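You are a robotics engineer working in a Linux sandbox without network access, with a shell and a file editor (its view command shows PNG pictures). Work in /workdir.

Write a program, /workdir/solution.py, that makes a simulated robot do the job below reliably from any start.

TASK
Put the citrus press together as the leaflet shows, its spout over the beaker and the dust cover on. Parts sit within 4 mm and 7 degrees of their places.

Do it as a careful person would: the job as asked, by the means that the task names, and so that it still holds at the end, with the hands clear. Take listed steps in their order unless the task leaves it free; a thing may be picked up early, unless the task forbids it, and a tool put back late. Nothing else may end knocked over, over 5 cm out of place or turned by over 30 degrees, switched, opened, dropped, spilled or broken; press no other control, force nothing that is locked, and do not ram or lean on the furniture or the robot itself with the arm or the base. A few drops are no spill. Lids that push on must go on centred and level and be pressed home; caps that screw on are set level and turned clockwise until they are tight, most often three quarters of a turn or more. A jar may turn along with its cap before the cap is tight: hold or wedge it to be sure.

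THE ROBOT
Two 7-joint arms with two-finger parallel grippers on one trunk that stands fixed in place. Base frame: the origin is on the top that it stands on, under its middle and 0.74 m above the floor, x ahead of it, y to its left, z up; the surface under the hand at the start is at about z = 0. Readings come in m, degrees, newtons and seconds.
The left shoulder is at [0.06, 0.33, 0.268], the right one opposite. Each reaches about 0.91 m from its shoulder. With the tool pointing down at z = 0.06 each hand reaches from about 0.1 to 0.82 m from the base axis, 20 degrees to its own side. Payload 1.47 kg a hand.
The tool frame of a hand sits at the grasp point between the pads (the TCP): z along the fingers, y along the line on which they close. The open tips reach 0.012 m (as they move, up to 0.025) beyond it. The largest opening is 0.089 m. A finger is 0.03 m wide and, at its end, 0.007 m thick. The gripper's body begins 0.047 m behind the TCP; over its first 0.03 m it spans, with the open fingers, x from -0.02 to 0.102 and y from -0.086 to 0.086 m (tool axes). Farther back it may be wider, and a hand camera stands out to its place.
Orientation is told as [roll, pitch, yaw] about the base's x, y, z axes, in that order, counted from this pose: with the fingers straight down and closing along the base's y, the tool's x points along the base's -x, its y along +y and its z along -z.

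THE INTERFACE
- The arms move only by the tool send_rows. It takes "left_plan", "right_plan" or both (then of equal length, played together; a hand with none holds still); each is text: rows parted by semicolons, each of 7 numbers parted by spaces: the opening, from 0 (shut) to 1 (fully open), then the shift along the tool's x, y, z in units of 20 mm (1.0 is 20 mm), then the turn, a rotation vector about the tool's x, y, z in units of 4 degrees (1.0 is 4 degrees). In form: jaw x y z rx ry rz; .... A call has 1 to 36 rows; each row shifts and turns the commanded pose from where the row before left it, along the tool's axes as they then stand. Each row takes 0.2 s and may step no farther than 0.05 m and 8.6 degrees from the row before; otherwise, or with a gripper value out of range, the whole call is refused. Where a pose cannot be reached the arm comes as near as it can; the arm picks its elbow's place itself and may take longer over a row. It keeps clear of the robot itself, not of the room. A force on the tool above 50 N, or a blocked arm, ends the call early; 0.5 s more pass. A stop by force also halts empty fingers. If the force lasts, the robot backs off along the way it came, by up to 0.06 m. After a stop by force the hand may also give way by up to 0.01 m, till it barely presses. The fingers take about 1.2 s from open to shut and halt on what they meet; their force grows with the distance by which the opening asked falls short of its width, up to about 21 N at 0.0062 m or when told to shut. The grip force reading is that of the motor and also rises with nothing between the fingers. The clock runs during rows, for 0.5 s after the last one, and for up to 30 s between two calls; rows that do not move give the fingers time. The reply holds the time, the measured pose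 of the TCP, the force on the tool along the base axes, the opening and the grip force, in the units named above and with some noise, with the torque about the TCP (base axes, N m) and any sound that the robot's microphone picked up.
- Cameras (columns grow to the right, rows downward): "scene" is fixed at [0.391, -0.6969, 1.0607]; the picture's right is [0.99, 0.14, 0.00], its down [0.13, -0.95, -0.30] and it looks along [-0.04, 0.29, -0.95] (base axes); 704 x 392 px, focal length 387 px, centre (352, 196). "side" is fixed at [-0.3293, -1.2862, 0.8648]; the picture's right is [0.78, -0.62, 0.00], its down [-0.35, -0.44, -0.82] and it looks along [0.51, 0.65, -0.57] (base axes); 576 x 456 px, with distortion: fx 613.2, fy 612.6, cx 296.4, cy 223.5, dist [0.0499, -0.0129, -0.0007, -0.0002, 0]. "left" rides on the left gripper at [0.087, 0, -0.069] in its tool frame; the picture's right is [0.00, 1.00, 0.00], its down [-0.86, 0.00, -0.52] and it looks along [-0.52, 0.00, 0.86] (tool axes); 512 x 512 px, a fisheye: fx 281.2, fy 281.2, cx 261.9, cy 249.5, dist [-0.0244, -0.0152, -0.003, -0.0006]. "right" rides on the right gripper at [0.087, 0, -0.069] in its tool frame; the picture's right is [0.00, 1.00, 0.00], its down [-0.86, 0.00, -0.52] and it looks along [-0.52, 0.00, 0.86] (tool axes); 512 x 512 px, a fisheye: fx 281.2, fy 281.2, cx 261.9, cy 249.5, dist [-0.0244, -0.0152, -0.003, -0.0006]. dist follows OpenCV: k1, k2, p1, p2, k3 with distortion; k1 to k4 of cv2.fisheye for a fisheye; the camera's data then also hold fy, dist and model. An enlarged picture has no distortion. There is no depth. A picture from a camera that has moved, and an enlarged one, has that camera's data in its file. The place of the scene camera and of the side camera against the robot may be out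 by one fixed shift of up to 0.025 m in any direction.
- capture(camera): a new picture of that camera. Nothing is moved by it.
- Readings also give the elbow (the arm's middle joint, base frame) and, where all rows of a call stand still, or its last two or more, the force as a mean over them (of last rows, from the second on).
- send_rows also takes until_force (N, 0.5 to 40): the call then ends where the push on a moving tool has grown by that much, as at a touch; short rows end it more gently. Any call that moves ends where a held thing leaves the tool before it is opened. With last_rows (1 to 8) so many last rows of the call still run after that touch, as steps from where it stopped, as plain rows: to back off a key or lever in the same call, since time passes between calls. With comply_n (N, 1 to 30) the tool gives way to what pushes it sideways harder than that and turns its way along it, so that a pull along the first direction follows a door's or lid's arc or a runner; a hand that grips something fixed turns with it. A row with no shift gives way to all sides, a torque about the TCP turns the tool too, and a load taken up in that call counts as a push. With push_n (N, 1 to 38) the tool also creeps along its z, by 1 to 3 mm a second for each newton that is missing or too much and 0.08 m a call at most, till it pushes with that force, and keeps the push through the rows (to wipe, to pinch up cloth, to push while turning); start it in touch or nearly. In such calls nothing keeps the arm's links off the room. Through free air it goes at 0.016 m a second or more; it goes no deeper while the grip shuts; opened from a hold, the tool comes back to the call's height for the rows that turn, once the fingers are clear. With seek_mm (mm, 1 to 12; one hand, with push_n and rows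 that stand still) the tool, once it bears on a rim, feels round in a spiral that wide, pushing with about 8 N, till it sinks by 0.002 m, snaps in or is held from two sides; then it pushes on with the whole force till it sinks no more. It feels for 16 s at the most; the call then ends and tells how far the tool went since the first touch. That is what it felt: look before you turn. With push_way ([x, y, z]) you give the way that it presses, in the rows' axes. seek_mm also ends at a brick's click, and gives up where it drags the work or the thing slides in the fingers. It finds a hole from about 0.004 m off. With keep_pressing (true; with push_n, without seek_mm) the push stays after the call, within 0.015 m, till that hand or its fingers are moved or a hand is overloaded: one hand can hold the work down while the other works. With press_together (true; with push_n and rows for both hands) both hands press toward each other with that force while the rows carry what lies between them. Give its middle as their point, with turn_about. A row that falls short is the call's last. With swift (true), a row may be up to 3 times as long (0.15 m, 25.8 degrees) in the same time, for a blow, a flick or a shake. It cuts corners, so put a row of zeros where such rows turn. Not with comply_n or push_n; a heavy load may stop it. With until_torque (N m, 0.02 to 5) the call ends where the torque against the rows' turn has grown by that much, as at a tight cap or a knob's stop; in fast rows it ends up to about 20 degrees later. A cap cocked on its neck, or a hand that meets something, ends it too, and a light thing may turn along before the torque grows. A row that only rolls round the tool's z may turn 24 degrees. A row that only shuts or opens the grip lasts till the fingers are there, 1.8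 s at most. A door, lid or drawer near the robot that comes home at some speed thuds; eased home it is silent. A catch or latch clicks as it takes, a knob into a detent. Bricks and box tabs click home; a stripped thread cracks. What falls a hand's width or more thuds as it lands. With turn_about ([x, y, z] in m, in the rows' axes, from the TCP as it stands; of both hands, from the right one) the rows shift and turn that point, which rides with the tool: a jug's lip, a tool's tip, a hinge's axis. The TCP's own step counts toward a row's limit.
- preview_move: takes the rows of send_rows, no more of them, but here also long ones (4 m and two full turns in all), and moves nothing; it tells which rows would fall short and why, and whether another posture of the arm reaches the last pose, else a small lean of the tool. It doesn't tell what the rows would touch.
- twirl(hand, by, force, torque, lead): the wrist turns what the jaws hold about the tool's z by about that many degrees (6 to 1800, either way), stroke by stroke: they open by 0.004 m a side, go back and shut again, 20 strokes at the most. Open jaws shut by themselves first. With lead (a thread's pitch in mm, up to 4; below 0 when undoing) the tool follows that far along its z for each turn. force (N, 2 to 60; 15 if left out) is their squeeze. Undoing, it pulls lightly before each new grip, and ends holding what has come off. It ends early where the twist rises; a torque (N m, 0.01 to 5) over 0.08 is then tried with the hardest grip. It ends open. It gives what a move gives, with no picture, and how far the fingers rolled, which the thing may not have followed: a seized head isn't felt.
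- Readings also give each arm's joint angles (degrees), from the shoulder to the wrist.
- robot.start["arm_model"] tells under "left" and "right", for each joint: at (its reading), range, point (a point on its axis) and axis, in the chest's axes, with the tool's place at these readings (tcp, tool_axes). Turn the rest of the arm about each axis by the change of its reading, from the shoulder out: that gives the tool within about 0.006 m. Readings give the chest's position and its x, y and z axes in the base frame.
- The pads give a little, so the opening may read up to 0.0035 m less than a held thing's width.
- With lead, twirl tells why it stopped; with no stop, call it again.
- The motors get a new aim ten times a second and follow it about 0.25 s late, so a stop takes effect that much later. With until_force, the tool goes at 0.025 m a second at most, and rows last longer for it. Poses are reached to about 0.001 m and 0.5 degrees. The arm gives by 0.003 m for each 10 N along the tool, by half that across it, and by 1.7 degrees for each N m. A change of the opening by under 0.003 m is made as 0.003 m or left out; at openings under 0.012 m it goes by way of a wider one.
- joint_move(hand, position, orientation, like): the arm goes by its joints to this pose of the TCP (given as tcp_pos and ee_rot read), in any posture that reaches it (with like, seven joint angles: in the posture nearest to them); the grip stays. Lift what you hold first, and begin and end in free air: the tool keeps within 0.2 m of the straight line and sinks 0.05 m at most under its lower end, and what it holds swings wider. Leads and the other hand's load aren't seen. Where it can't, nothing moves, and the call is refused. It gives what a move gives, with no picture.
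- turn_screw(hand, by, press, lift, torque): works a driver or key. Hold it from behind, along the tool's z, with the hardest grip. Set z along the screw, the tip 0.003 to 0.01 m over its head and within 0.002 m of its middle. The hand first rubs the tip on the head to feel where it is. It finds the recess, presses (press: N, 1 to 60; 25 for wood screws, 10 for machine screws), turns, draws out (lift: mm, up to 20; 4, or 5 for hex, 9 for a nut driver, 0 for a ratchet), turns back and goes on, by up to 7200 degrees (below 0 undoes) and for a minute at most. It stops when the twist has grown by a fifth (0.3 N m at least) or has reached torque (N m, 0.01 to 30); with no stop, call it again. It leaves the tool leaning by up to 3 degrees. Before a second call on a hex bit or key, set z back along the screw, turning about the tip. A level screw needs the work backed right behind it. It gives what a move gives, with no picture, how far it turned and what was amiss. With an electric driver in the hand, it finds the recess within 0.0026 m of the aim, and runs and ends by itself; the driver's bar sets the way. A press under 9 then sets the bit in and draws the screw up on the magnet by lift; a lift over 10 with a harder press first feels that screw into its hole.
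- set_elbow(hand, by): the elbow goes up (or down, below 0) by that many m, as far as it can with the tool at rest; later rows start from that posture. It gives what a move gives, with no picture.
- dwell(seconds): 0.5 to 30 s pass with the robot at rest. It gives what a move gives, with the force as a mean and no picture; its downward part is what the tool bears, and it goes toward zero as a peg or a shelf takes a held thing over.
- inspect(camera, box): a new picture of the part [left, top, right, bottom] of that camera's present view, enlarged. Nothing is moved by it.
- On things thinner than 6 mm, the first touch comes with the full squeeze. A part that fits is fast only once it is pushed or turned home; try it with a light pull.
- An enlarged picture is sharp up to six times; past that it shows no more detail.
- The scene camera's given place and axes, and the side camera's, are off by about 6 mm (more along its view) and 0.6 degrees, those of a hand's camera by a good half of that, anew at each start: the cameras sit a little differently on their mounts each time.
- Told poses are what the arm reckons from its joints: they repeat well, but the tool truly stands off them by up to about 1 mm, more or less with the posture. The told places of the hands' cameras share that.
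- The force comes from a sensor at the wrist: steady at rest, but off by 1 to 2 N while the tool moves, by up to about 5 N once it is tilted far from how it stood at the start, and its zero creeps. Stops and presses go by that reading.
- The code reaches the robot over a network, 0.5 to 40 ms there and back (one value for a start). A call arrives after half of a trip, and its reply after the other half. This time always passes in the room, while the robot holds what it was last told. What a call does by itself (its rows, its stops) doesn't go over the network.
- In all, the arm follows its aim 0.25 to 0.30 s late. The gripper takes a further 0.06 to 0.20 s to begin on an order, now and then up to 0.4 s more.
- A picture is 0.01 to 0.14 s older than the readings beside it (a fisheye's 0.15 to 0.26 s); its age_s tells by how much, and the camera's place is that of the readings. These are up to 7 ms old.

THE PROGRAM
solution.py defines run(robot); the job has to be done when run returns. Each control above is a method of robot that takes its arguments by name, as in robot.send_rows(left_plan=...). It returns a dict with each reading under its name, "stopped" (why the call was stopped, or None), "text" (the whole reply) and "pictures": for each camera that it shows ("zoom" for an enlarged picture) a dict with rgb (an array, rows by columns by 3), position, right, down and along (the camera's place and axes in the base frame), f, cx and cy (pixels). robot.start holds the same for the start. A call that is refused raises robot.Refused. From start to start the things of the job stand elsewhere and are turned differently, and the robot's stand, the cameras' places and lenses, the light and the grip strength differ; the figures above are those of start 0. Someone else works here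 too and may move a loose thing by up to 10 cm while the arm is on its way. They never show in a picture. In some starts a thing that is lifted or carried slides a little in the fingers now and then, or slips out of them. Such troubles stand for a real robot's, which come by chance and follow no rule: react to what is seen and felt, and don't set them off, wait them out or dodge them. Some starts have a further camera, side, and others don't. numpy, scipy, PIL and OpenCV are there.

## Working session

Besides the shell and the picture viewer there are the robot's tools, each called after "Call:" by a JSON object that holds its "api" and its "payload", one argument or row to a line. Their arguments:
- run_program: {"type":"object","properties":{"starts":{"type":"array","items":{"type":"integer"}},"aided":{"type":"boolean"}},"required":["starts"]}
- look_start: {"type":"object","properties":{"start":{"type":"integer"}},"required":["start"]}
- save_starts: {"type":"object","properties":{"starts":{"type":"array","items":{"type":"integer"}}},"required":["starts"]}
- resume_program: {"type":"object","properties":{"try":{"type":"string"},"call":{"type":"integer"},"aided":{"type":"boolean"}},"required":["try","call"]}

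Start 0 reads:
t: 0.0
left_tcp_pos: [0.3895, -0.0407, 0.3063]
left_ee_rot: [0.0, 0.0, 0.0]
left_ft_force: [0.0, 0.0, 0.0]
left_wrist_torque: [0.0, 0.0, 0.0]
left_gripper_width: 0.0888
left_grip_force: 0.0
left_joint angles: [44.3, 3.2, 4.2, 100.3, -0.3, 76.5, -131.4]
left_elbow: [0.1058, 0.2792, 0.558]
right_tcp_pos: [0.187, -0.7101, 0.2978]
right_ee_rot: [-0.1, 0.0, 0.2]
right_ft_force: [0.0, 0.0, 0.0]
right_wrist_torque: [0.0, 0.0, 0.0]
right_gripper_width: 0.0888
right_grip_force: 0.0
right_joint angles: [-70.8, -15.2, -0.6, 121.2, -0.2, 73.8, 108.5]
right_elbow: [0.051, -0.3059, 0.5649]
chest position: [0.0, -0.0001, 0.2681]
chest axes: [[1.0, 0.0, 0.0], [0.0, 1.0, 0.0], [0.0, 0.0, 1.0]]
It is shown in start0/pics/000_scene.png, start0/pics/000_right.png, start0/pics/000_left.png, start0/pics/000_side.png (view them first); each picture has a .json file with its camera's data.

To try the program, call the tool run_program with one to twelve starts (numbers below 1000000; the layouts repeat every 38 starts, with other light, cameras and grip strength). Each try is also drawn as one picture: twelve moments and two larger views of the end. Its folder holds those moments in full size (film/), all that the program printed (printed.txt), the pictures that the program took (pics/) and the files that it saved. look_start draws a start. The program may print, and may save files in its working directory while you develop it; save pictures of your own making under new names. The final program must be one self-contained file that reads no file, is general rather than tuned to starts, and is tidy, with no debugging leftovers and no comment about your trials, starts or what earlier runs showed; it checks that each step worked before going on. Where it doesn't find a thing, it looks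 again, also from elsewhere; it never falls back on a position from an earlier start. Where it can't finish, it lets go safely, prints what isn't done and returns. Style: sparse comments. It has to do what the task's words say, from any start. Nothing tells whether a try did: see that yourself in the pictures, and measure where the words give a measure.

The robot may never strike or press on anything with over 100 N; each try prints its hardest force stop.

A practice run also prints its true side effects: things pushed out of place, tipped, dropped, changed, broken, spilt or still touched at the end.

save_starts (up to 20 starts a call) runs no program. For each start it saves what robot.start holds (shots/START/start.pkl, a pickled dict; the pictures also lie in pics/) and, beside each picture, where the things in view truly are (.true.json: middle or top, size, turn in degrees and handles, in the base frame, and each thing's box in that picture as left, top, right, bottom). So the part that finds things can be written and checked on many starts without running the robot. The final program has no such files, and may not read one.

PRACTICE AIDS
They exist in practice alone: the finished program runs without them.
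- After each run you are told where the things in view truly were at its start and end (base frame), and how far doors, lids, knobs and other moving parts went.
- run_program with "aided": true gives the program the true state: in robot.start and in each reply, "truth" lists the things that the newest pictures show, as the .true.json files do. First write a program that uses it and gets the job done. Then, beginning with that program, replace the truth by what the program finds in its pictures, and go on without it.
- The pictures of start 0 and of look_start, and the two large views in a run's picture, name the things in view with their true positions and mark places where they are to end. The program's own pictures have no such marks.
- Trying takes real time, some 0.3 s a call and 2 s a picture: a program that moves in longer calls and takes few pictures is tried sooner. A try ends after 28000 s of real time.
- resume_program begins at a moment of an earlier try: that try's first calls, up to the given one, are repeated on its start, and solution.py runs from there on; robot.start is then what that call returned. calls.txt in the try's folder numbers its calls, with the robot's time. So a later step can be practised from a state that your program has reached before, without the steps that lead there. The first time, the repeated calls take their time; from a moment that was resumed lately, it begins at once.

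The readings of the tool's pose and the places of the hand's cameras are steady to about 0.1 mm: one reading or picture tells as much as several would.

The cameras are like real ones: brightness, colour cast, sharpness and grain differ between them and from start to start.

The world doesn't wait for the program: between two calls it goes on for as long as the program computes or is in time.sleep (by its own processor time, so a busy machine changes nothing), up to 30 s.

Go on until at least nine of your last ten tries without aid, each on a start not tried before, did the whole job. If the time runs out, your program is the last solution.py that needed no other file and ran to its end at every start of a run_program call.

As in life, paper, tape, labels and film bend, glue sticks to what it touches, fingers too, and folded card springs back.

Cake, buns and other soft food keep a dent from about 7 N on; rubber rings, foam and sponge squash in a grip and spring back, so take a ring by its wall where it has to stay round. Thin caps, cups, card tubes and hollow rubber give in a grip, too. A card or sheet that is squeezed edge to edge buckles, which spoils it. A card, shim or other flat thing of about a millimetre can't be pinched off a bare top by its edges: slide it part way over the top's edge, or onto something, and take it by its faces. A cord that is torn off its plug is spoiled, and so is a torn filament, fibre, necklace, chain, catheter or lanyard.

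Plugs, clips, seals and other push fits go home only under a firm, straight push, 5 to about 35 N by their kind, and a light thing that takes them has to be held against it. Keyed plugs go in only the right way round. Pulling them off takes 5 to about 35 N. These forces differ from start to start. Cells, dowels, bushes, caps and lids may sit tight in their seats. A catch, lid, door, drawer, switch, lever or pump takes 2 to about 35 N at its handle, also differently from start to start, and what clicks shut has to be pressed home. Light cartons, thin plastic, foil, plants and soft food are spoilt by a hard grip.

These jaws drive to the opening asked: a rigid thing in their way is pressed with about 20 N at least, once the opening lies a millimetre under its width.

```bash
cd /workdir; ls -laR . | head -50; cat start0/pics/*.json; nproc; free -g; python3 -V
```

```text
.:
total 16
drwxr-xr-x  4 agent agent 4096 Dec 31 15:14 .
drwxr-xr-x 22 root  root  4096 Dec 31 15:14 ..
drwxr-xr-x  2 agent agent 4096 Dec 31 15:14 pics
drwxr-xr-x  3 agent agent 4096 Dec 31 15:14 start0

./pics:
total 8
drwxr-xr-x 2 agent agent 4096 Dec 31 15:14 .
drwxr-xr-x 4 agent agent 4096 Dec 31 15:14 ..

./start0:
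total 12
drwxr-xr-x 3 agent agent 4096 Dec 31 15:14 .
drwxr-xr-x 4 agent agent 4096 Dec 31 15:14 ..
drwxr-xr-x 2 agent agent 4096 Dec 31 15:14 pics

./start0/pics:
total 1456
drwxr-xr-x 2 agent agent   4096 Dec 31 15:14 .
drwxr-xr-x 3 agent agent   4096 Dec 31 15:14 ..
-rw-r--r-- 1 agent agent    273 Jan  1  1970 000_left.json
-rw-r--r-- 1 agent agent 334925 Jan  1  1970 000_left.png
-rw-r--r-- 1 agent agent    275 Jan  1  1970 000_right.json
-rw-r--r-- 1 agent agent 355482 Jan  1  1970 000_right.png
-rw-r--r-- 1 agent agent    195 Jan  1  1970 000_scene.json
-rw-r--r-- 1 agent agent 394464 Jan  1  1970 000_scene.png
-rw-r--r-- 1 agent agent    279 Jan  1  1970 000_side.json
-rw-r--r-- 1 agent agent 376038 Jan  1  1970 000_side.png
{"position": [0.3037, -0.04, 0.3763], "right": [-0.0001, 1.0, 0.0005], "down": [0.8556, -0.0001, 0.5177], "along": [0.5177, 0.0005, -0.8556], "f": 281.2, "cx": 261.9, "cy": 249.5, "fy": 281.2, "dist": [-0.0244, -0.0152, -0.003, -0.0006], "model": "fisheye", "age_s": 0.236}{"position": [0.1003, -0.7109, 0.3676], "right": [-0.0027, 1.0, -0.002], "down": [0.8558, 0.0033, 0.5173], "along": [0.5173, -0.0003, -0.8558], "f": 281.2, "cx": 261.9, "cy": 249.5, "fy": 281.2, "dist": [-0.0244, -0.0152, -0.003, -0.0006], "model": "fisheye", "age_s": 0.207}{"position": [0.391, -0.6969, 1.0607], "right": [0.9906, 0.1368, 0.0], "down": [0.1307, -0.946, -0.2965], "along": [-0.0406, 0.2938, -0.955], "f": 387.2, "cx": 352.0, "cy": 196.0, "age_s": 0.074}{"position": [-0.3293, -1.2862, 0.8648], "right": [0.7826, -0.6226, 0.0], "down": [-0.352, -0.4425, -0.8248], "along": [0.5135, 0.6455, -0.5654], "f": 613.2, "cx": 296.4, "cy": 223.5, "fy": 612.6, "dist": [0.0499, -0.0129, -0.0007, -0.0002, 0], "model": "radial", "age_s": 0.099}2
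               total        used        free      shared  buff/cache   available
Mem:               3           0           3           0           0           3
Swap:              0           0           0
Python 3.13.15
```

View /workdir/start0/pics/000_scene.png

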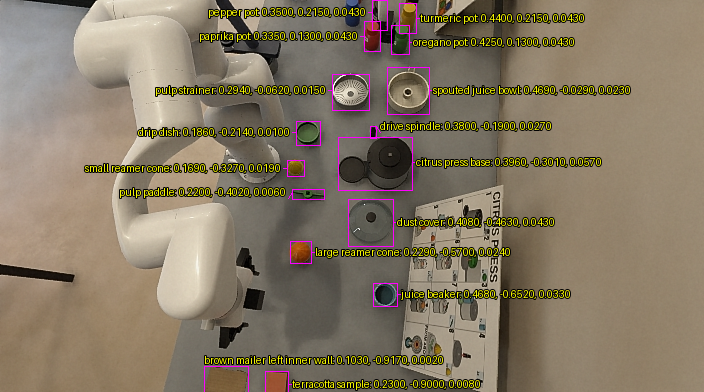

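View /workdir/start0/pics/000_right.png

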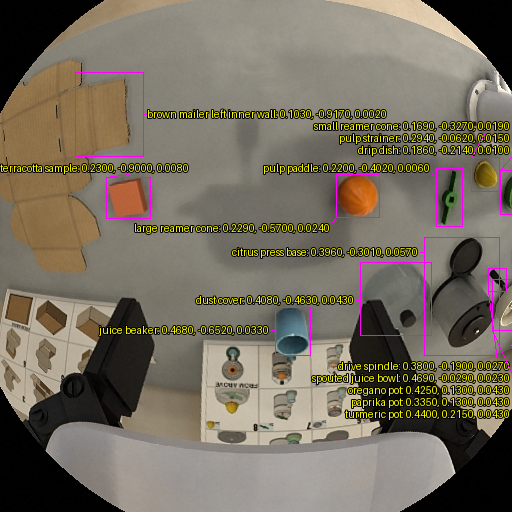

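View /workdir/start0/pics/000_left.png

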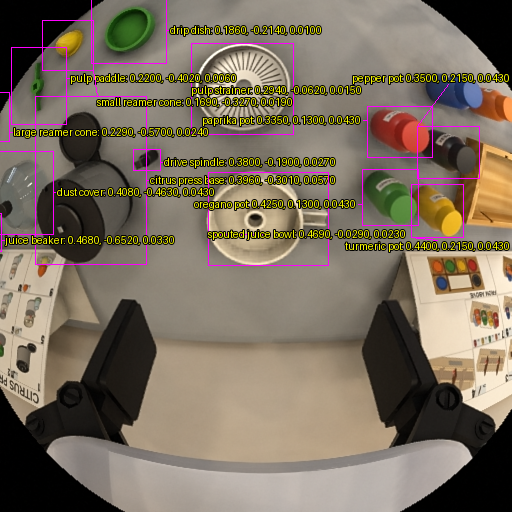

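View /workdir/start0/pics/000_side.png

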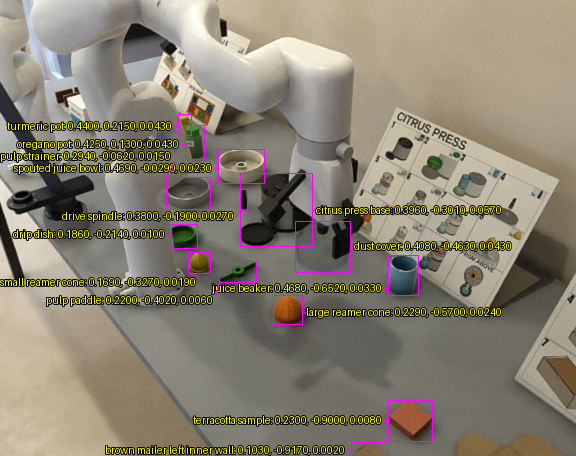

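Call:
{"api": "save_starts", "payload": {
  "starts": [0,1,2,3,4,5,6,7,8,9,10,11,12,13,14,15,16,17,18,19]
}}

```text
shots/0: start.pkl, pics/000_scene.true.json, pics/000_right.true.json, pics/000_left.true.json, pics/000_side.true.json
shots/1: start.pkl, pics/000_scene.true.json, pics/000_right.true.json, pics/000_left.true.json, pics/000_side.true.json
shots/2: start.pkl, pics/000_scene.true.json, pics/000_right.true.json, pics/000_left.true.json, pics/000_side.true.json
shots/3: start.pkl, pics/000_scene.true.json, pics/000_right.true.json, pics/000_left.true.json, pics/000_side.true.json
shots/4: start.pkl, pics/000_scene.true.json, pics/000_right.true.json, pics/000_left.true.json, pics/000_side.true.json
shots/5: start.pkl, pics/000_scene.true.json, pics/000_right.true.json, pics/000_left.true.json, pics/000_side.true.json
shots/6: start.pkl, pics/000_scene.true.json, pics/000_right.true.json, pics/000_left.true.json, pics/000_side.true.json
shots/7: start.pkl, pics/000_scene.true.json, pics/000_right.true.json, pics/000_left.true.json, pics/000_side.true.json
shots/8: start.pkl, pics/000_scene.true.json, pics/000_right.true.json, pics/000_left.true.json, pics/000_side.true.json
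shots/9: start.pkl, pics/000_scene.true.json, pics/000_right.true.json, pics/000_left.true.json, pics/000_side.true.json
shots/10: start.pkl, pics/000_scene.true.json, pics/000_right.true.json, pics/000_left.true.json, pics/000_side.true.json
shots/11: start.pkl, pics/000_scene.true.json, pics/000_right.true.json, pics/000_left.true.json, pics/000_side.true.json
shots/12: start.pkl, pics/000_scene.true.json, pics/000_right.true.json, pics/000_left.true.json, pics/000_side.true.json
shots/13: start.pkl, pics/000_scene.true.json, pics/000_right.true.json, pics/000_left.true.json, pics/000_side.true.json
shots/14: start.pkl, pics/000_scene.true.json, pics/000_right.true.json, pics/000_left.true.json, pics/000_side.true.json
shots/15: start.pkl, pics/000_scene.true.json, pics/000_right.true.json, pics/000_left.true.json, pics/000_side.true.json
shots/16: start.pkl, pics/000_scene.true.json, pics/000_right.true.json, pics/000_left.true.json, pics/000_side.true.json
shots/17: start.pkl, pics/000_scene.true.json, pics/000_right.true.json, pics/000_left.true.json, pics/000_side.true.json
shots/18: start.pkl, pics/000_scene.true.json, pics/000_right.true.json, pics/000_left.true.json, pics/000_side.true.json
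shots/19: start.pkl, pics/000_scene.true.json, pics/000_right.true.json, pics/000_left.true.json, pics/000_side.true.json
```

```bash
cd /workdir; cat > solution.py <<'EOF'
import pickle
import numpy as np
from PIL import Image
def run(robot):
    s = robot.start
    print({k:(v if k not in('pictures',) else list(v)) for k,v in s.items()})
    print(dir(robot))
    r = robot.inspect(camera='side', box=[350,100,570,310])
    print(r['text'])
    print({k:(v if k!='rgb' else v.shape) for k,v in r['pictures']['zoom'].items()})
    r = robot.inspect(camera='scene', box=[390,180,520,390])
    print({k:(v if k!='rgb' else v.shape) for k,v in r['pictures']['zoom'].items()})
    r = robot.inspect(camera='scene', box=[280,50,440,200])
    r = robot.inspect(camera='scene', box=[280,170,440,320])
    r = robot.inspect(camera='left', box=[180,30,340,280])
    print({k:(v if k!='rgb' else v.shape) for k,v in r['pictures']['zoom'].items()})
EOF
```

```text
(no output)
```

Call:
{"api": "run_program", "payload": {
  "starts": [0],
  "aided": true
}}

```text
start 0: the program ran to its end; ended at 0 s after 5 calls; force stops 0; side effects: none; picture: runs/002_start0/film.png
truly, at the start (base frame, m): citrus press base middle [0.396, -0.301, 0.057], turned -81.0 degrees; drip dish middle [0.186, -0.214, 0.01], turned -125.0 degrees; juice beaker middle [0.468, -0.652, 0.033], turned 21.0 degrees; drive spindle middle [0.38, -0.19, 0.027], turned -73.0 degrees; spouted juice bowl middle [0.469, -0.029, 0.023], turned 177.0 degrees; pulp strainer middle [0.294, -0.062, 0.015], turned -29.0 degrees; pulp paddle middle [0.22, -0.402, 0.006], turned -179.0 degrees; small reamer cone middle [0.169, -0.327, 0.019], turned -138.0 degrees; large reamer cone middle [0.229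, -0.57, 0.024], turned 174.0 degrees; dust cover middle [0.408, -0.463, 0.043], turned -98.0 degrees; oregano pot middle [0.425, 0.13, 0.043], turned -85.0 degrees; paprika pot middle [0.335, 0.13, 0.043], turned -82.0 degrees; terracotta sample middle [0.23, -0.9, 0.008], turned -85.0 degrees; brown mailer left inner wall middle [0.103, -0.917, 0.002], turned to 0.0 degrees (shut 90.0, open 0.0); pepper pot middle [0.35, 0.215, 0.043], turned -76.0 degrees; turmeric pot middle [0.44, 0.215, 0.043], turned -102.0 degrees
truly, at the end (base frame, m): citrus press base middle [0.396, -0.301, 0.057], turned -81.0 degrees; drip dish middle [0.186, -0.214, 0.01], turned -125.0 degrees; juice beaker middle [0.468, -0.652, 0.033], turned 21.0 degrees; drive spindle middle [0.38, -0.19, 0.027], turned -73.0 degrees; spouted juice bowl middle [0.469, -0.029, 0.023], turned 177.0 degrees; pulp strainer middle [0.294, -0.062, 0.015], turned -29.0 degrees; pulp paddle middle [0.22, -0.402, 0.006], turned -179.0 degrees; small reamer cone middle [0.169, -0.327, 0.019], turned -138.0 degrees; large reamer cone middle [0.229, -0.57, 0.024], turned 174.0 degrees; dust cover middle [0.408, -0.463, 0.043], turned -98.0 degrees; oregano pot middle [0.425, 0.13, 0.043], turned -85.0 degrees; paprika pot middle [0.335, 0.13, 0.043], turned -82.0 degrees; terracotta sample middle [0.23, -0.9, 0.008], turned -85.0 degrees; brown mailer left inner wall middle [0.103, -0.917, 0.002], turned to 0.0 degrees (shut 90.0, open 0.0); pepper pot middle [0.35, 0.215, 0.043], turned -76.0 degrees; turmeric pot middle [0.44, 0.215, 0.043], turned -102.0 degrees
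truly, parts that move: brown mailer left inner wall turns from 90 (shut) to 0 (open) degrees: 0 at the start, 0 to 0 on the way, 0 at the end
 0.2851], [0.3391, 0.0164, 0.2851], [0.3894, -0.0406, 0.1881]], 'axis': [[0.0, 0.0, -1.0], [0.6986, 0.7155, 0.0], [-0.0398, 0.0389, -0.9984], [0.7489, 0.6627, -0.0041], [-0.6437, 0.7288, 0.2333], [0.7496, 0.6619, 0.0003], [-0.0004, 0.0, 1.0]], 'slides': [False, False, False, False, False, False, False], 'tcp': [0.3895, -0.0406, 0.0383], 'tool_axes': [[-1.0, -0.0002, -0.0004], [-0.0002, 1.0, 0.0], [0.0004, 0.0, -1.0]]}, 'right': {'at': [-70.76, -15.19, -0.64, 121.24, -0.23, 73.83, 108.52], 'range': [[-175.0, 175.0], [-116.0, 118.0], [-175.0, 175.0], [-3.0, 181.0], [-175.0, 175.0], [-95.0, 178.0], [-175.0, 175.0]], 'point': [[0.06, -0.33, 0.0], [0.06, -0.33, 0.0], [0.0347, -0.2575, 0.2828], [0.0508, -0.3056, 0.2966], [0.1628, -0.6378, 0.2763], [0.1628, -0.6378, 0.2763], [0.1872, -0.71, 0.1795]], 'axis': [[0.0, 0.0, 1.0], [0.9441, 0.3296, 0.0], [-0.0863, 0.2473, 0.9651], [0.9476, 0.3193, 0.0029], [0.3076, -0.9104, -0.2765], [0.9473, 0.3204, -0.0009], [-0.0002, -0.0022, -1.0]], 'slides': [False, False, False, False, False, False, False], 'tcp': [0.1871, -0.7103, 0.0297], 'tool_axes': [[-1.0, -0.0029, 0.0002], [-0.0029, 1.0, -0.0022], [-0.0002, -0.0022, -1.0]]}}}
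['Refused', '__class__', '__copy__', '__deepcopy__', '__delattr__', '__dict__', '__dir__', '__doc__', '__eq__', '__firstlineno__', '__format__', '__ge__', '__getattr__', '__getattribute__', '__getstate__', '__gt__', '__hash__', '__init__', '__init_subclass__', '__le__', '__lt__', '__module__', '__ne__', '__new__', '__reduce__', '__reduce_ex__', '__repr__', '__setattr__', '__sizeof__', '__static_attributes__', '__str__', '__subclasshook__', '__weakref__', '_answer', '_n', 'start']
2.17 times; it has an f, cx and cy of its own
{'position': array([-0.3293, -1.2862,  0.8648]), 'right': array([ 0.7826, -0.6226,  0.    ]), 'down': array([-0.352 , -0.4425, -0.8248]), 'along': array([ 0.5135,  0.6455, -0.5654]), 'f': 1328.6, 'cx': -61.6, 'cy': 266.9, 'age_s': 0.083, 'rgb': (454, 576, 3)}
{'position': array([ 0.391 , -0.6969,  1.0607]), 'right': array([0.9906, 0.1368, 0.    ]), 'down': array([ 0.1307, -0.946 , -0.2965]), 'along': array([-0.0406,  0.2938, -0.955 ]), 'f': 722.7, 'cx': 159.7, 'cy': 29.9, 'age_s': 0.067, 'rgb': (392, 704, 3)}
{'position': array([ 0.3037, -0.0399,  0.3763]), 'right': array([-2.e-04,  1.e+00,  9.e-04]), 'down': array([ 8.558e-01, -2.000e-04,  5.174e-01]), 'along': array([ 5.174e-01,  8.000e-04, -8.558e-01]), 'f': 429.0, 'cx': 260.2, 'cy': 463.5, 'age_s': 0.226, 'rgb': (512, 512, 3)}
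```

```bash
cd /workdir; ls -R runs | head -60; cat runs/002_start0/printed.txt | head -c 9000; echo; cat shots/0/pics/000_scene.true.json
```

```text
runs:
002_start0

runs/002_start0:
calls.txt
film
film.png
pics
printed.txt
solution.py

runs/002_start0/film:
00_0s.png
01_0s.png
02_0s.png
03_0s.png
04_0s.png
05_0s.png
06_0s.png
07_0s.png
08_0s.png
09_0s.png
10_0s.png
11_0s.png

runs/002_start0/pics:
000_left.json
000_left.png
000_right.json
000_right.png
000_scene.json
000_scene.png
000_side.json
000_side.png
001_zoom.json
001_zoom.png
002_zoom.json
002_zoom.png
003_zoom.json
003_zoom.png
004_zoom.json
004_zoom.png
005_zoom.json
005_zoom.png
{'stopped': None, 'text': 't: 0.0\nleft_tcp_pos: [0.3895, -0.0407, 0.3063]\nleft_ee_rot: [0.0, 0.0, 0.0]\nleft_ft_force: [0.0, 0.0, 0.0]\nleft_wrist_torque: [0.0, 0.0, 0.0]\nleft_gripper_width: 0.0888\nleft_grip_force: 0.0\nleft_joint angles: [44.3, 3.2, 4.2, 100.3, -0.3, 76.5, -131.4]\nleft_elbow: [0.1058, 0.2792, 0.558]\nright_tcp_pos: [0.187, -0.7101, 0.2978]\nright_ee_rot: [-0.1, 0.0, 0.2]\nright_ft_force: [0.0, 0.0, 0.0]\nright_wrist_torque: [0.0, 0.0, 0.0]\nright_gripper_width: 0.0888\nright_grip_force: 0.0\nright_joint angles: [-70.8, -15.2, -0.6, 121.2, -0.2, 73.8, 108.5]\nright_elbow: [0.051, -0.3059, 0.5649]\nchest position: [0.0, -0.0001, 0.2681]\nchest axes: [[1.0, 0.0, 0.0], [0.0, 1.0, 0.0], [0.0, 0.0, 1.0]]', 't': 0.0, 'left_tcp_pos': [0.3895, -0.0407, 0.3063], 'left_ee_rot': [0.0, 0.0, 0.0], 'left_ft_force': [0.0, 0.0, 0.0], 'left_wrist_torque': [0.0, 0.0, 0.0], 'left_gripper_width': 0.0888, 'left_grip_force': 0.0, 'left_joint angles': [44.3, 3.2, 4.2, 100.3, -0.3, 76.5, -131.4], 'left_elbow': [0.1058, 0.2792, 0.558], 'right_tcp_pos': [0.187, -0.7101, 0.2978], 'right_ee_rot': [-0.1, 0.0, 0.2], 'right_ft_force': [0.0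, 0.0, 0.0], 'right_wrist_torque': [0.0, 0.0, 0.0], 'right_gripper_width': 0.0888, 'right_grip_force': 0.0, 'right_joint angles': [-70.8, -15.2, -0.6, 121.2, -0.2, 73.8, 108.5], 'right_elbow': [0.051, -0.3059, 0.5649], 'chest position': [0.0, -0.0001, 0.2681], 'chest axes': [[1.0, 0.0, 0.0], [0.0, 1.0, 0.0], [0.0, 0.0, 1.0]], 'truth': [{'name': 'citrus press base', 'centre': [0.396, -0.301, 0.057], 'size': [0.124, 0.204, 0.113], 'yaw': -81.0, 'tilt': 0, 'foot_top_z': [0.0, 0.113]}, {'name': 'drip dish', 'centre': [0.186, -0.214, 0.01], 'size': [0.07, 0.07, 0.019], 'yaw': -125.0, 'tilt': 0, 'foot_top_z': [0.0, 0.019]}, {'name': 'juice beaker', 'centre': [0.468, -0.652, 0.033], 'size': [0.057, 0.056, 0.066], 'yaw': 21.0, 'tilt': 0, 'foot_top_z': [0.0, 0.066]}, {'name': 'drive spindle', 'centre': [0.38, -0.19, 0.027], 'size': [0.018, 0.018, 0.053], 'yaw': -73.0, 'tilt': 0, 'foot_top_z': [0.0, 0.053]}, {'name': 'spouted juice bowl', 'centre': [0.469, -0.029, 0.023], 'size': [0.124, 0.162, 0.045], 'yaw': 177.0, 'tilt': 0, 'foot_top_z': [0.0, 0.045]}, {'name': 'pulp strainer', 'centre': [0.294, -0.062, 0.015], 'size': [0.112, 0.112, 0.03], 'yaw': -29.0, 'tilt': 0, 'foot_top_z': [0.0, 0.03]}, {'name': 'pulp paddle', 'centre': [0.22, -0.402, 0.006], 'size': [0.092, 0.026, 0.012], 'yaw': -179.0, 'tilt': 0, 'foot_top_z': [0.0, 0.012]}, {'name': 'small reamer cone', 'centre': [0.169, -0.327, 0.019], 'size': [0.048, 0.048, 0.038], 'yaw': -138.0, 'tilt': 0, 'foot_top_z': [0.0, 0.038]}, {'name': 'large reamer cone', 'centre': [0.229, -0.57, 0.024], 'size': [0.057, 0.057, 0.048], 'yaw': 174.0, 'tilt': 0, 'foot_top_z': [0.0, 0.048]}, {'name': 'dust cover', 'centre': [0.408, -0.463, 0.043], 'size': [0.123, 0.123, 0.086], 'yaw': -98.0, 'tilt': 0, 'foot_top_z': [0.0, 0.086]}, {'name': 'oregano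 pot', 'centre': [0.425, 0.13, 0.043], 'size': [0.05, 0.05, 0.086], 'yaw': -85.0, 'tilt': 0, 'foot_top_z': [0.0, 0.086]}, {'name': 'paprika pot', 'centre': [0.335, 0.13, 0.043], 'size': [0.05, 0.05, 0.086], 'yaw': -82.0, 'tilt': 0, 'foot_top_z': [0.0, 0.086]}, {'name': 'terracotta sample', 'centre': [0.23, -0.9, 0.008], 'size': [0.05, 0.05, 0.016], 'yaw': -85.0, 'tilt': 0, 'foot_top_z': [0.0, 0.016]}, {'name': 'brown mailer left inner wall', 'centre': [0.103, -0.917, 0.002], 'handles': [[0.103, -0.896, 0.002]], 'moves': 'turns', 'axis': [1.0, 0.0, 0.0], 'pivot': [0.103, -0.946, 0.002], 'now': 0.0, 'shut_open': [90.0, 0.0]}, {'name': 'pepper pot', 'centre': [0.35, 0.215, 0.043], 'size': [0.05, 0.05, 0.086], 'yaw': -76.0, 'tilt': 0, 'foot_top_z': [0.0, 0.086]}, {'name': 'turmeric pot', 'centre': [0.44, 0.215, 0.043], 'size': [0.05, 0.05, 0.086], 'yaw': -102.0, 'tilt': 0, 'foot_top_z': [0.0, 0.086]}], 'pictures': ['scene', 'right', 'left', 'side'], 'arm_model': {'left': {'at': [44.32, 3.19, 4.18, 100.31, -0.26, 76.49, -131.44], 'range': [[-175.0, 175.0], [-116.0, 118.0], [-175.0, 175.0], [-3.0, 181.0], [-175.0, 175.0], [-95.0, 178.0], [-175.0, 175.0]], 'point': [[0.06, 0.33, 0.0], [0.06, 0.33, 0.0], [0.0717, 0.3186, 0.2926], [0.1064, 0.2793, 0.2897], [0.3391, 0.0164, 0.2851], [0.3391, 0.0164, 0.2851], [0.3894, -0.0406, 0.1881]], 'axis': [[0.0, 0.0, -1.0], [0.6986, 0.7155, 0.0], [-0.0398, 0.0389, -0.9984], [0.7489, 0.6627, -0.0041], [-0.6437, 0.7288, 0.2333], [0.7496, 0.6619, 0.0003], [-0.0004, 0.0, 1.0]], 'slides': [False, False, False, False, False, False, False], 'tcp': [0.3895, -0.0406, 0.0383], 'tool_axes': [[-1.0, -0.0002, -0.0004], [-0.0002, 1.0, 0.0], [0.0004, 0.0, -1.0]]}, 'right': {'at': [-70.76, -15.19, -0.64, 121.24, -0.23, 73.83, 108.52], 'range': [[-175.0, 175.0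], [-116.0, 118.0], [-175.0, 175.0], [-3.0, 181.0], [-175.0, 175.0], [-95.0, 178.0], [-175.0, 175.0]], 'point': [[0.06, -0.33, 0.0], [0.06, -0.33, 0.0], [0.0347, -0.2575, 0.2828], [0.0508, -0.3056, 0.2966], [0.1628, -0.6378, 0.2763], [0.1628, -0.6378, 0.2763], [0.1872, -0.71, 0.1795]], 'axis': [[0.0, 0.0, 1.0], [0.9441, 0.3296, 0.0], [-0.0863, 0.2473, 0.9651], [0.9476, 0.3193, 0.0029], [0.3076, -0.9104, -0.2765], [0.9473, 0.3204, -0.0009], [-0.0002, -0.0022, -1.0]], 'slides': [False, False, False, False, False, False, False], 'tcp': [0.1871, -0.7103, 0.0297], 'tool_axes': [[-1.0, -0.0029, 0.0002], [-0.0029, 1.0, -0.0022], [-0.0002, -0.0022, -1.0]]}}}
['Refused', '__class__', '__copy__', '__deepcopy__', '__delattr__', '__dict__', '__dir__', '__doc__', '__eq__', '__firstlineno__', '__format__', '__ge__', '__getattr__', '__getattribute__', '__getstate__', '__gt__', '__hash__', '__init__', '__init_subclass__', '__le__', '__lt__', '__module__', '__ne__', '__new__', '__reduce__', '__reduce_ex__', '__repr__', '__setattr__', '__sizeof__', '__static_attributes__', '__str__', '__subclasshook__', '__weakref__', '_answer', '_n', 'start']
2.17 times; it has an f, cx and cy of its own
{'position': array([-0.3293, -1.2862,  0.8648]), 'right': array([ 0.7826, -0.6226,  0.    ]), 'down': array([-0.352 , -0.4425, -0.8248]), 'along': array([ 0.5135,  0.6455, -0.5654]), 'f': 1328.6, 'cx': -61.6, 'cy': 266.9, 'age_s': 0.083, 'rgb': (454, 576, 3)}
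{'position': array([ 0.391 , -0.6969,  1.0607]), 'right': array([0.9906, 0.1368, 0.    ]), 'down': array([ 0.1307, -0.946 , -0.2965]), 'along': array([-0.0406,  0.2938, -0.955 ]), 'f': 722.7, 'cx': 159.7, 'cy': 29.9, 'age_s': 0.067, 'rgb': (392, 704, 3)}
{'position': array([ 0.3037, -0.0399,  0.3763]), 'right': array([-2.e-04,  1.e+00,  9.e-04]), 'down': array([ 8.558e-01, -2.000e-04,  5.174e-01]), 'along': array([ 5.174e-01,  8.000e-04, -8.558e-01]), 'f': 429.0, 'cx': 260.2, 'cy': 463.5, 'age_s': 0.226, 'rgb': (512, 512, 3)}

{"time_s": 0.0, "things": [{"name": "citrus press base", "centre": [0.396, -0.301, 0.057], "size": [0.124, 0.204, 0.113], "yaw": -81.0, "tilt": 0, "foot_top_z": [0.0, 0.113], "box": [338, 137, 412, 190]}, {"name": "drip dish", "centre": [0.186, -0.214, 0.01], "size": [0.07, 0.07, 0.019], "yaw": -125.0, "tilt": 0, "foot_top_z": [0.0, 0.019], "box": [296, 121, 320, 145]}, {"name": "juice beaker", "centre": [0.468, -0.652, 0.033], "size": [0.057, 0.056, 0.066], "yaw": 21.0, "tilt": 0, "foot_top_z": [0.0, 0.066], "box": [373, 283, 397, 306]}, {"name": "drive spindle", "centre": [0.38, -0.19, 0.027], "size": [0.018, 0.018, 0.053], "yaw": -73.0, "tilt": 0, "foot_top_z": [0.0, 0.053], "box": [370, 126, 376, 138]}, {"name": "spouted juice bowl", "centre": [0.469, -0.029, 0.023], "size": [0.124, 0.162, 0.045], "yaw": 177.0, "tilt": 0, "foot_top_z": [0.0, 0.045], "box": [387, 67, 429, 114]}, {"name": "pulp strainer", "centre": [0.294, -0.062, 0.015], "size": [0.112, 0.112, 0.03], "yaw": -29.0, "tilt": 0, "foot_top_z": [0.0, 0.03], "box": [332, 74, 369, 110]}, {"name": "pulp paddle", "centre": [0.22, -0.402, 0.006], "size": [0.092, 0.026, 0.012], "yaw": -179.0, "tilt": 0, "foot_top_z": [0.0, 0.012], "box": [292, 189, 324, 199]}, {"name": "small reamer cone",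 "centre": [0.169, -0.327, 0.019], "size": [0.048, 0.048, 0.038], "yaw": -138.0, "tilt": 0, "foot_top_z": [0.0, 0.038], "box": [287, 160, 304, 176]}, {"name": "large reamer cone", "centre": [0.229, -0.57, 0.024], "size": [0.057, 0.057, 0.048], "yaw": 174.0, "tilt": 0, "foot_top_z": [0.0, 0.048], "box": [290, 241, 311, 263]}, {"name": "dust cover", "centre": [0.408, -0.463, 0.043], "size": [0.123, 0.123, 0.086], "yaw": -98.0, "tilt": 0, "foot_top_z": [0.0, 0.086], "box": [348, 199, 393, 246]}, {"name": "oregano pot", "centre": [0.425, 0.13, 0.043], "size": [0.05, 0.05, 0.086], "yaw": -85.0, "tilt": 0, "foot_top_z": [0.0, 0.086], "box": [391, 25, 409, 54]}, {"name": "paprika pot", "centre": [0.335, 0.13, 0.043], "size": [0.05, 0.05, 0.086], "yaw": -82.0, "tilt": 0, "foot_top_z": [0.0, 0.086], "box": [364, 21, 380, 51]}, {"name": "terracotta sample", "centre": [0.23, -0.9, 0.008], "size": [0.05, 0.05, 0.016], "yaw": -85.0, "tilt": 0, "foot_top_z": [0.0, 0.016], "box": [265, 371, 288, 392]}, {"name": "brown mailer left inner wall", "centre": [0.103, -0.917, 0.002], "handles": [[0.103, -0.896, 0.002]], "moves": "turns", "axis": [1.0, 0.0, 0.0], "pivot": [0.103, -0.946, 0.002], "now": 0.0, "shut_open": [90.0, 0.0], "box": [204, 366, 248, 392]}, {"name": "pepper pot", "centre": [0.35, 0.215, 0.043], "size": [0.05, 0.05, 0.086], "yaw": -76.0, "tilt": 0, "foot_top_z": [0.0, 0.086], "box": [372, 0, 387, 30]}, {"name": "turmeric pot", "centre": [0.44, 0.215, 0.043], "size": [0.05, 0.05, 0.086], "yaw": -102.0, "tilt": 0, "foot_top_z": [0.0, 0.086], "box": [399, 3, 416, 33]}]}
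```

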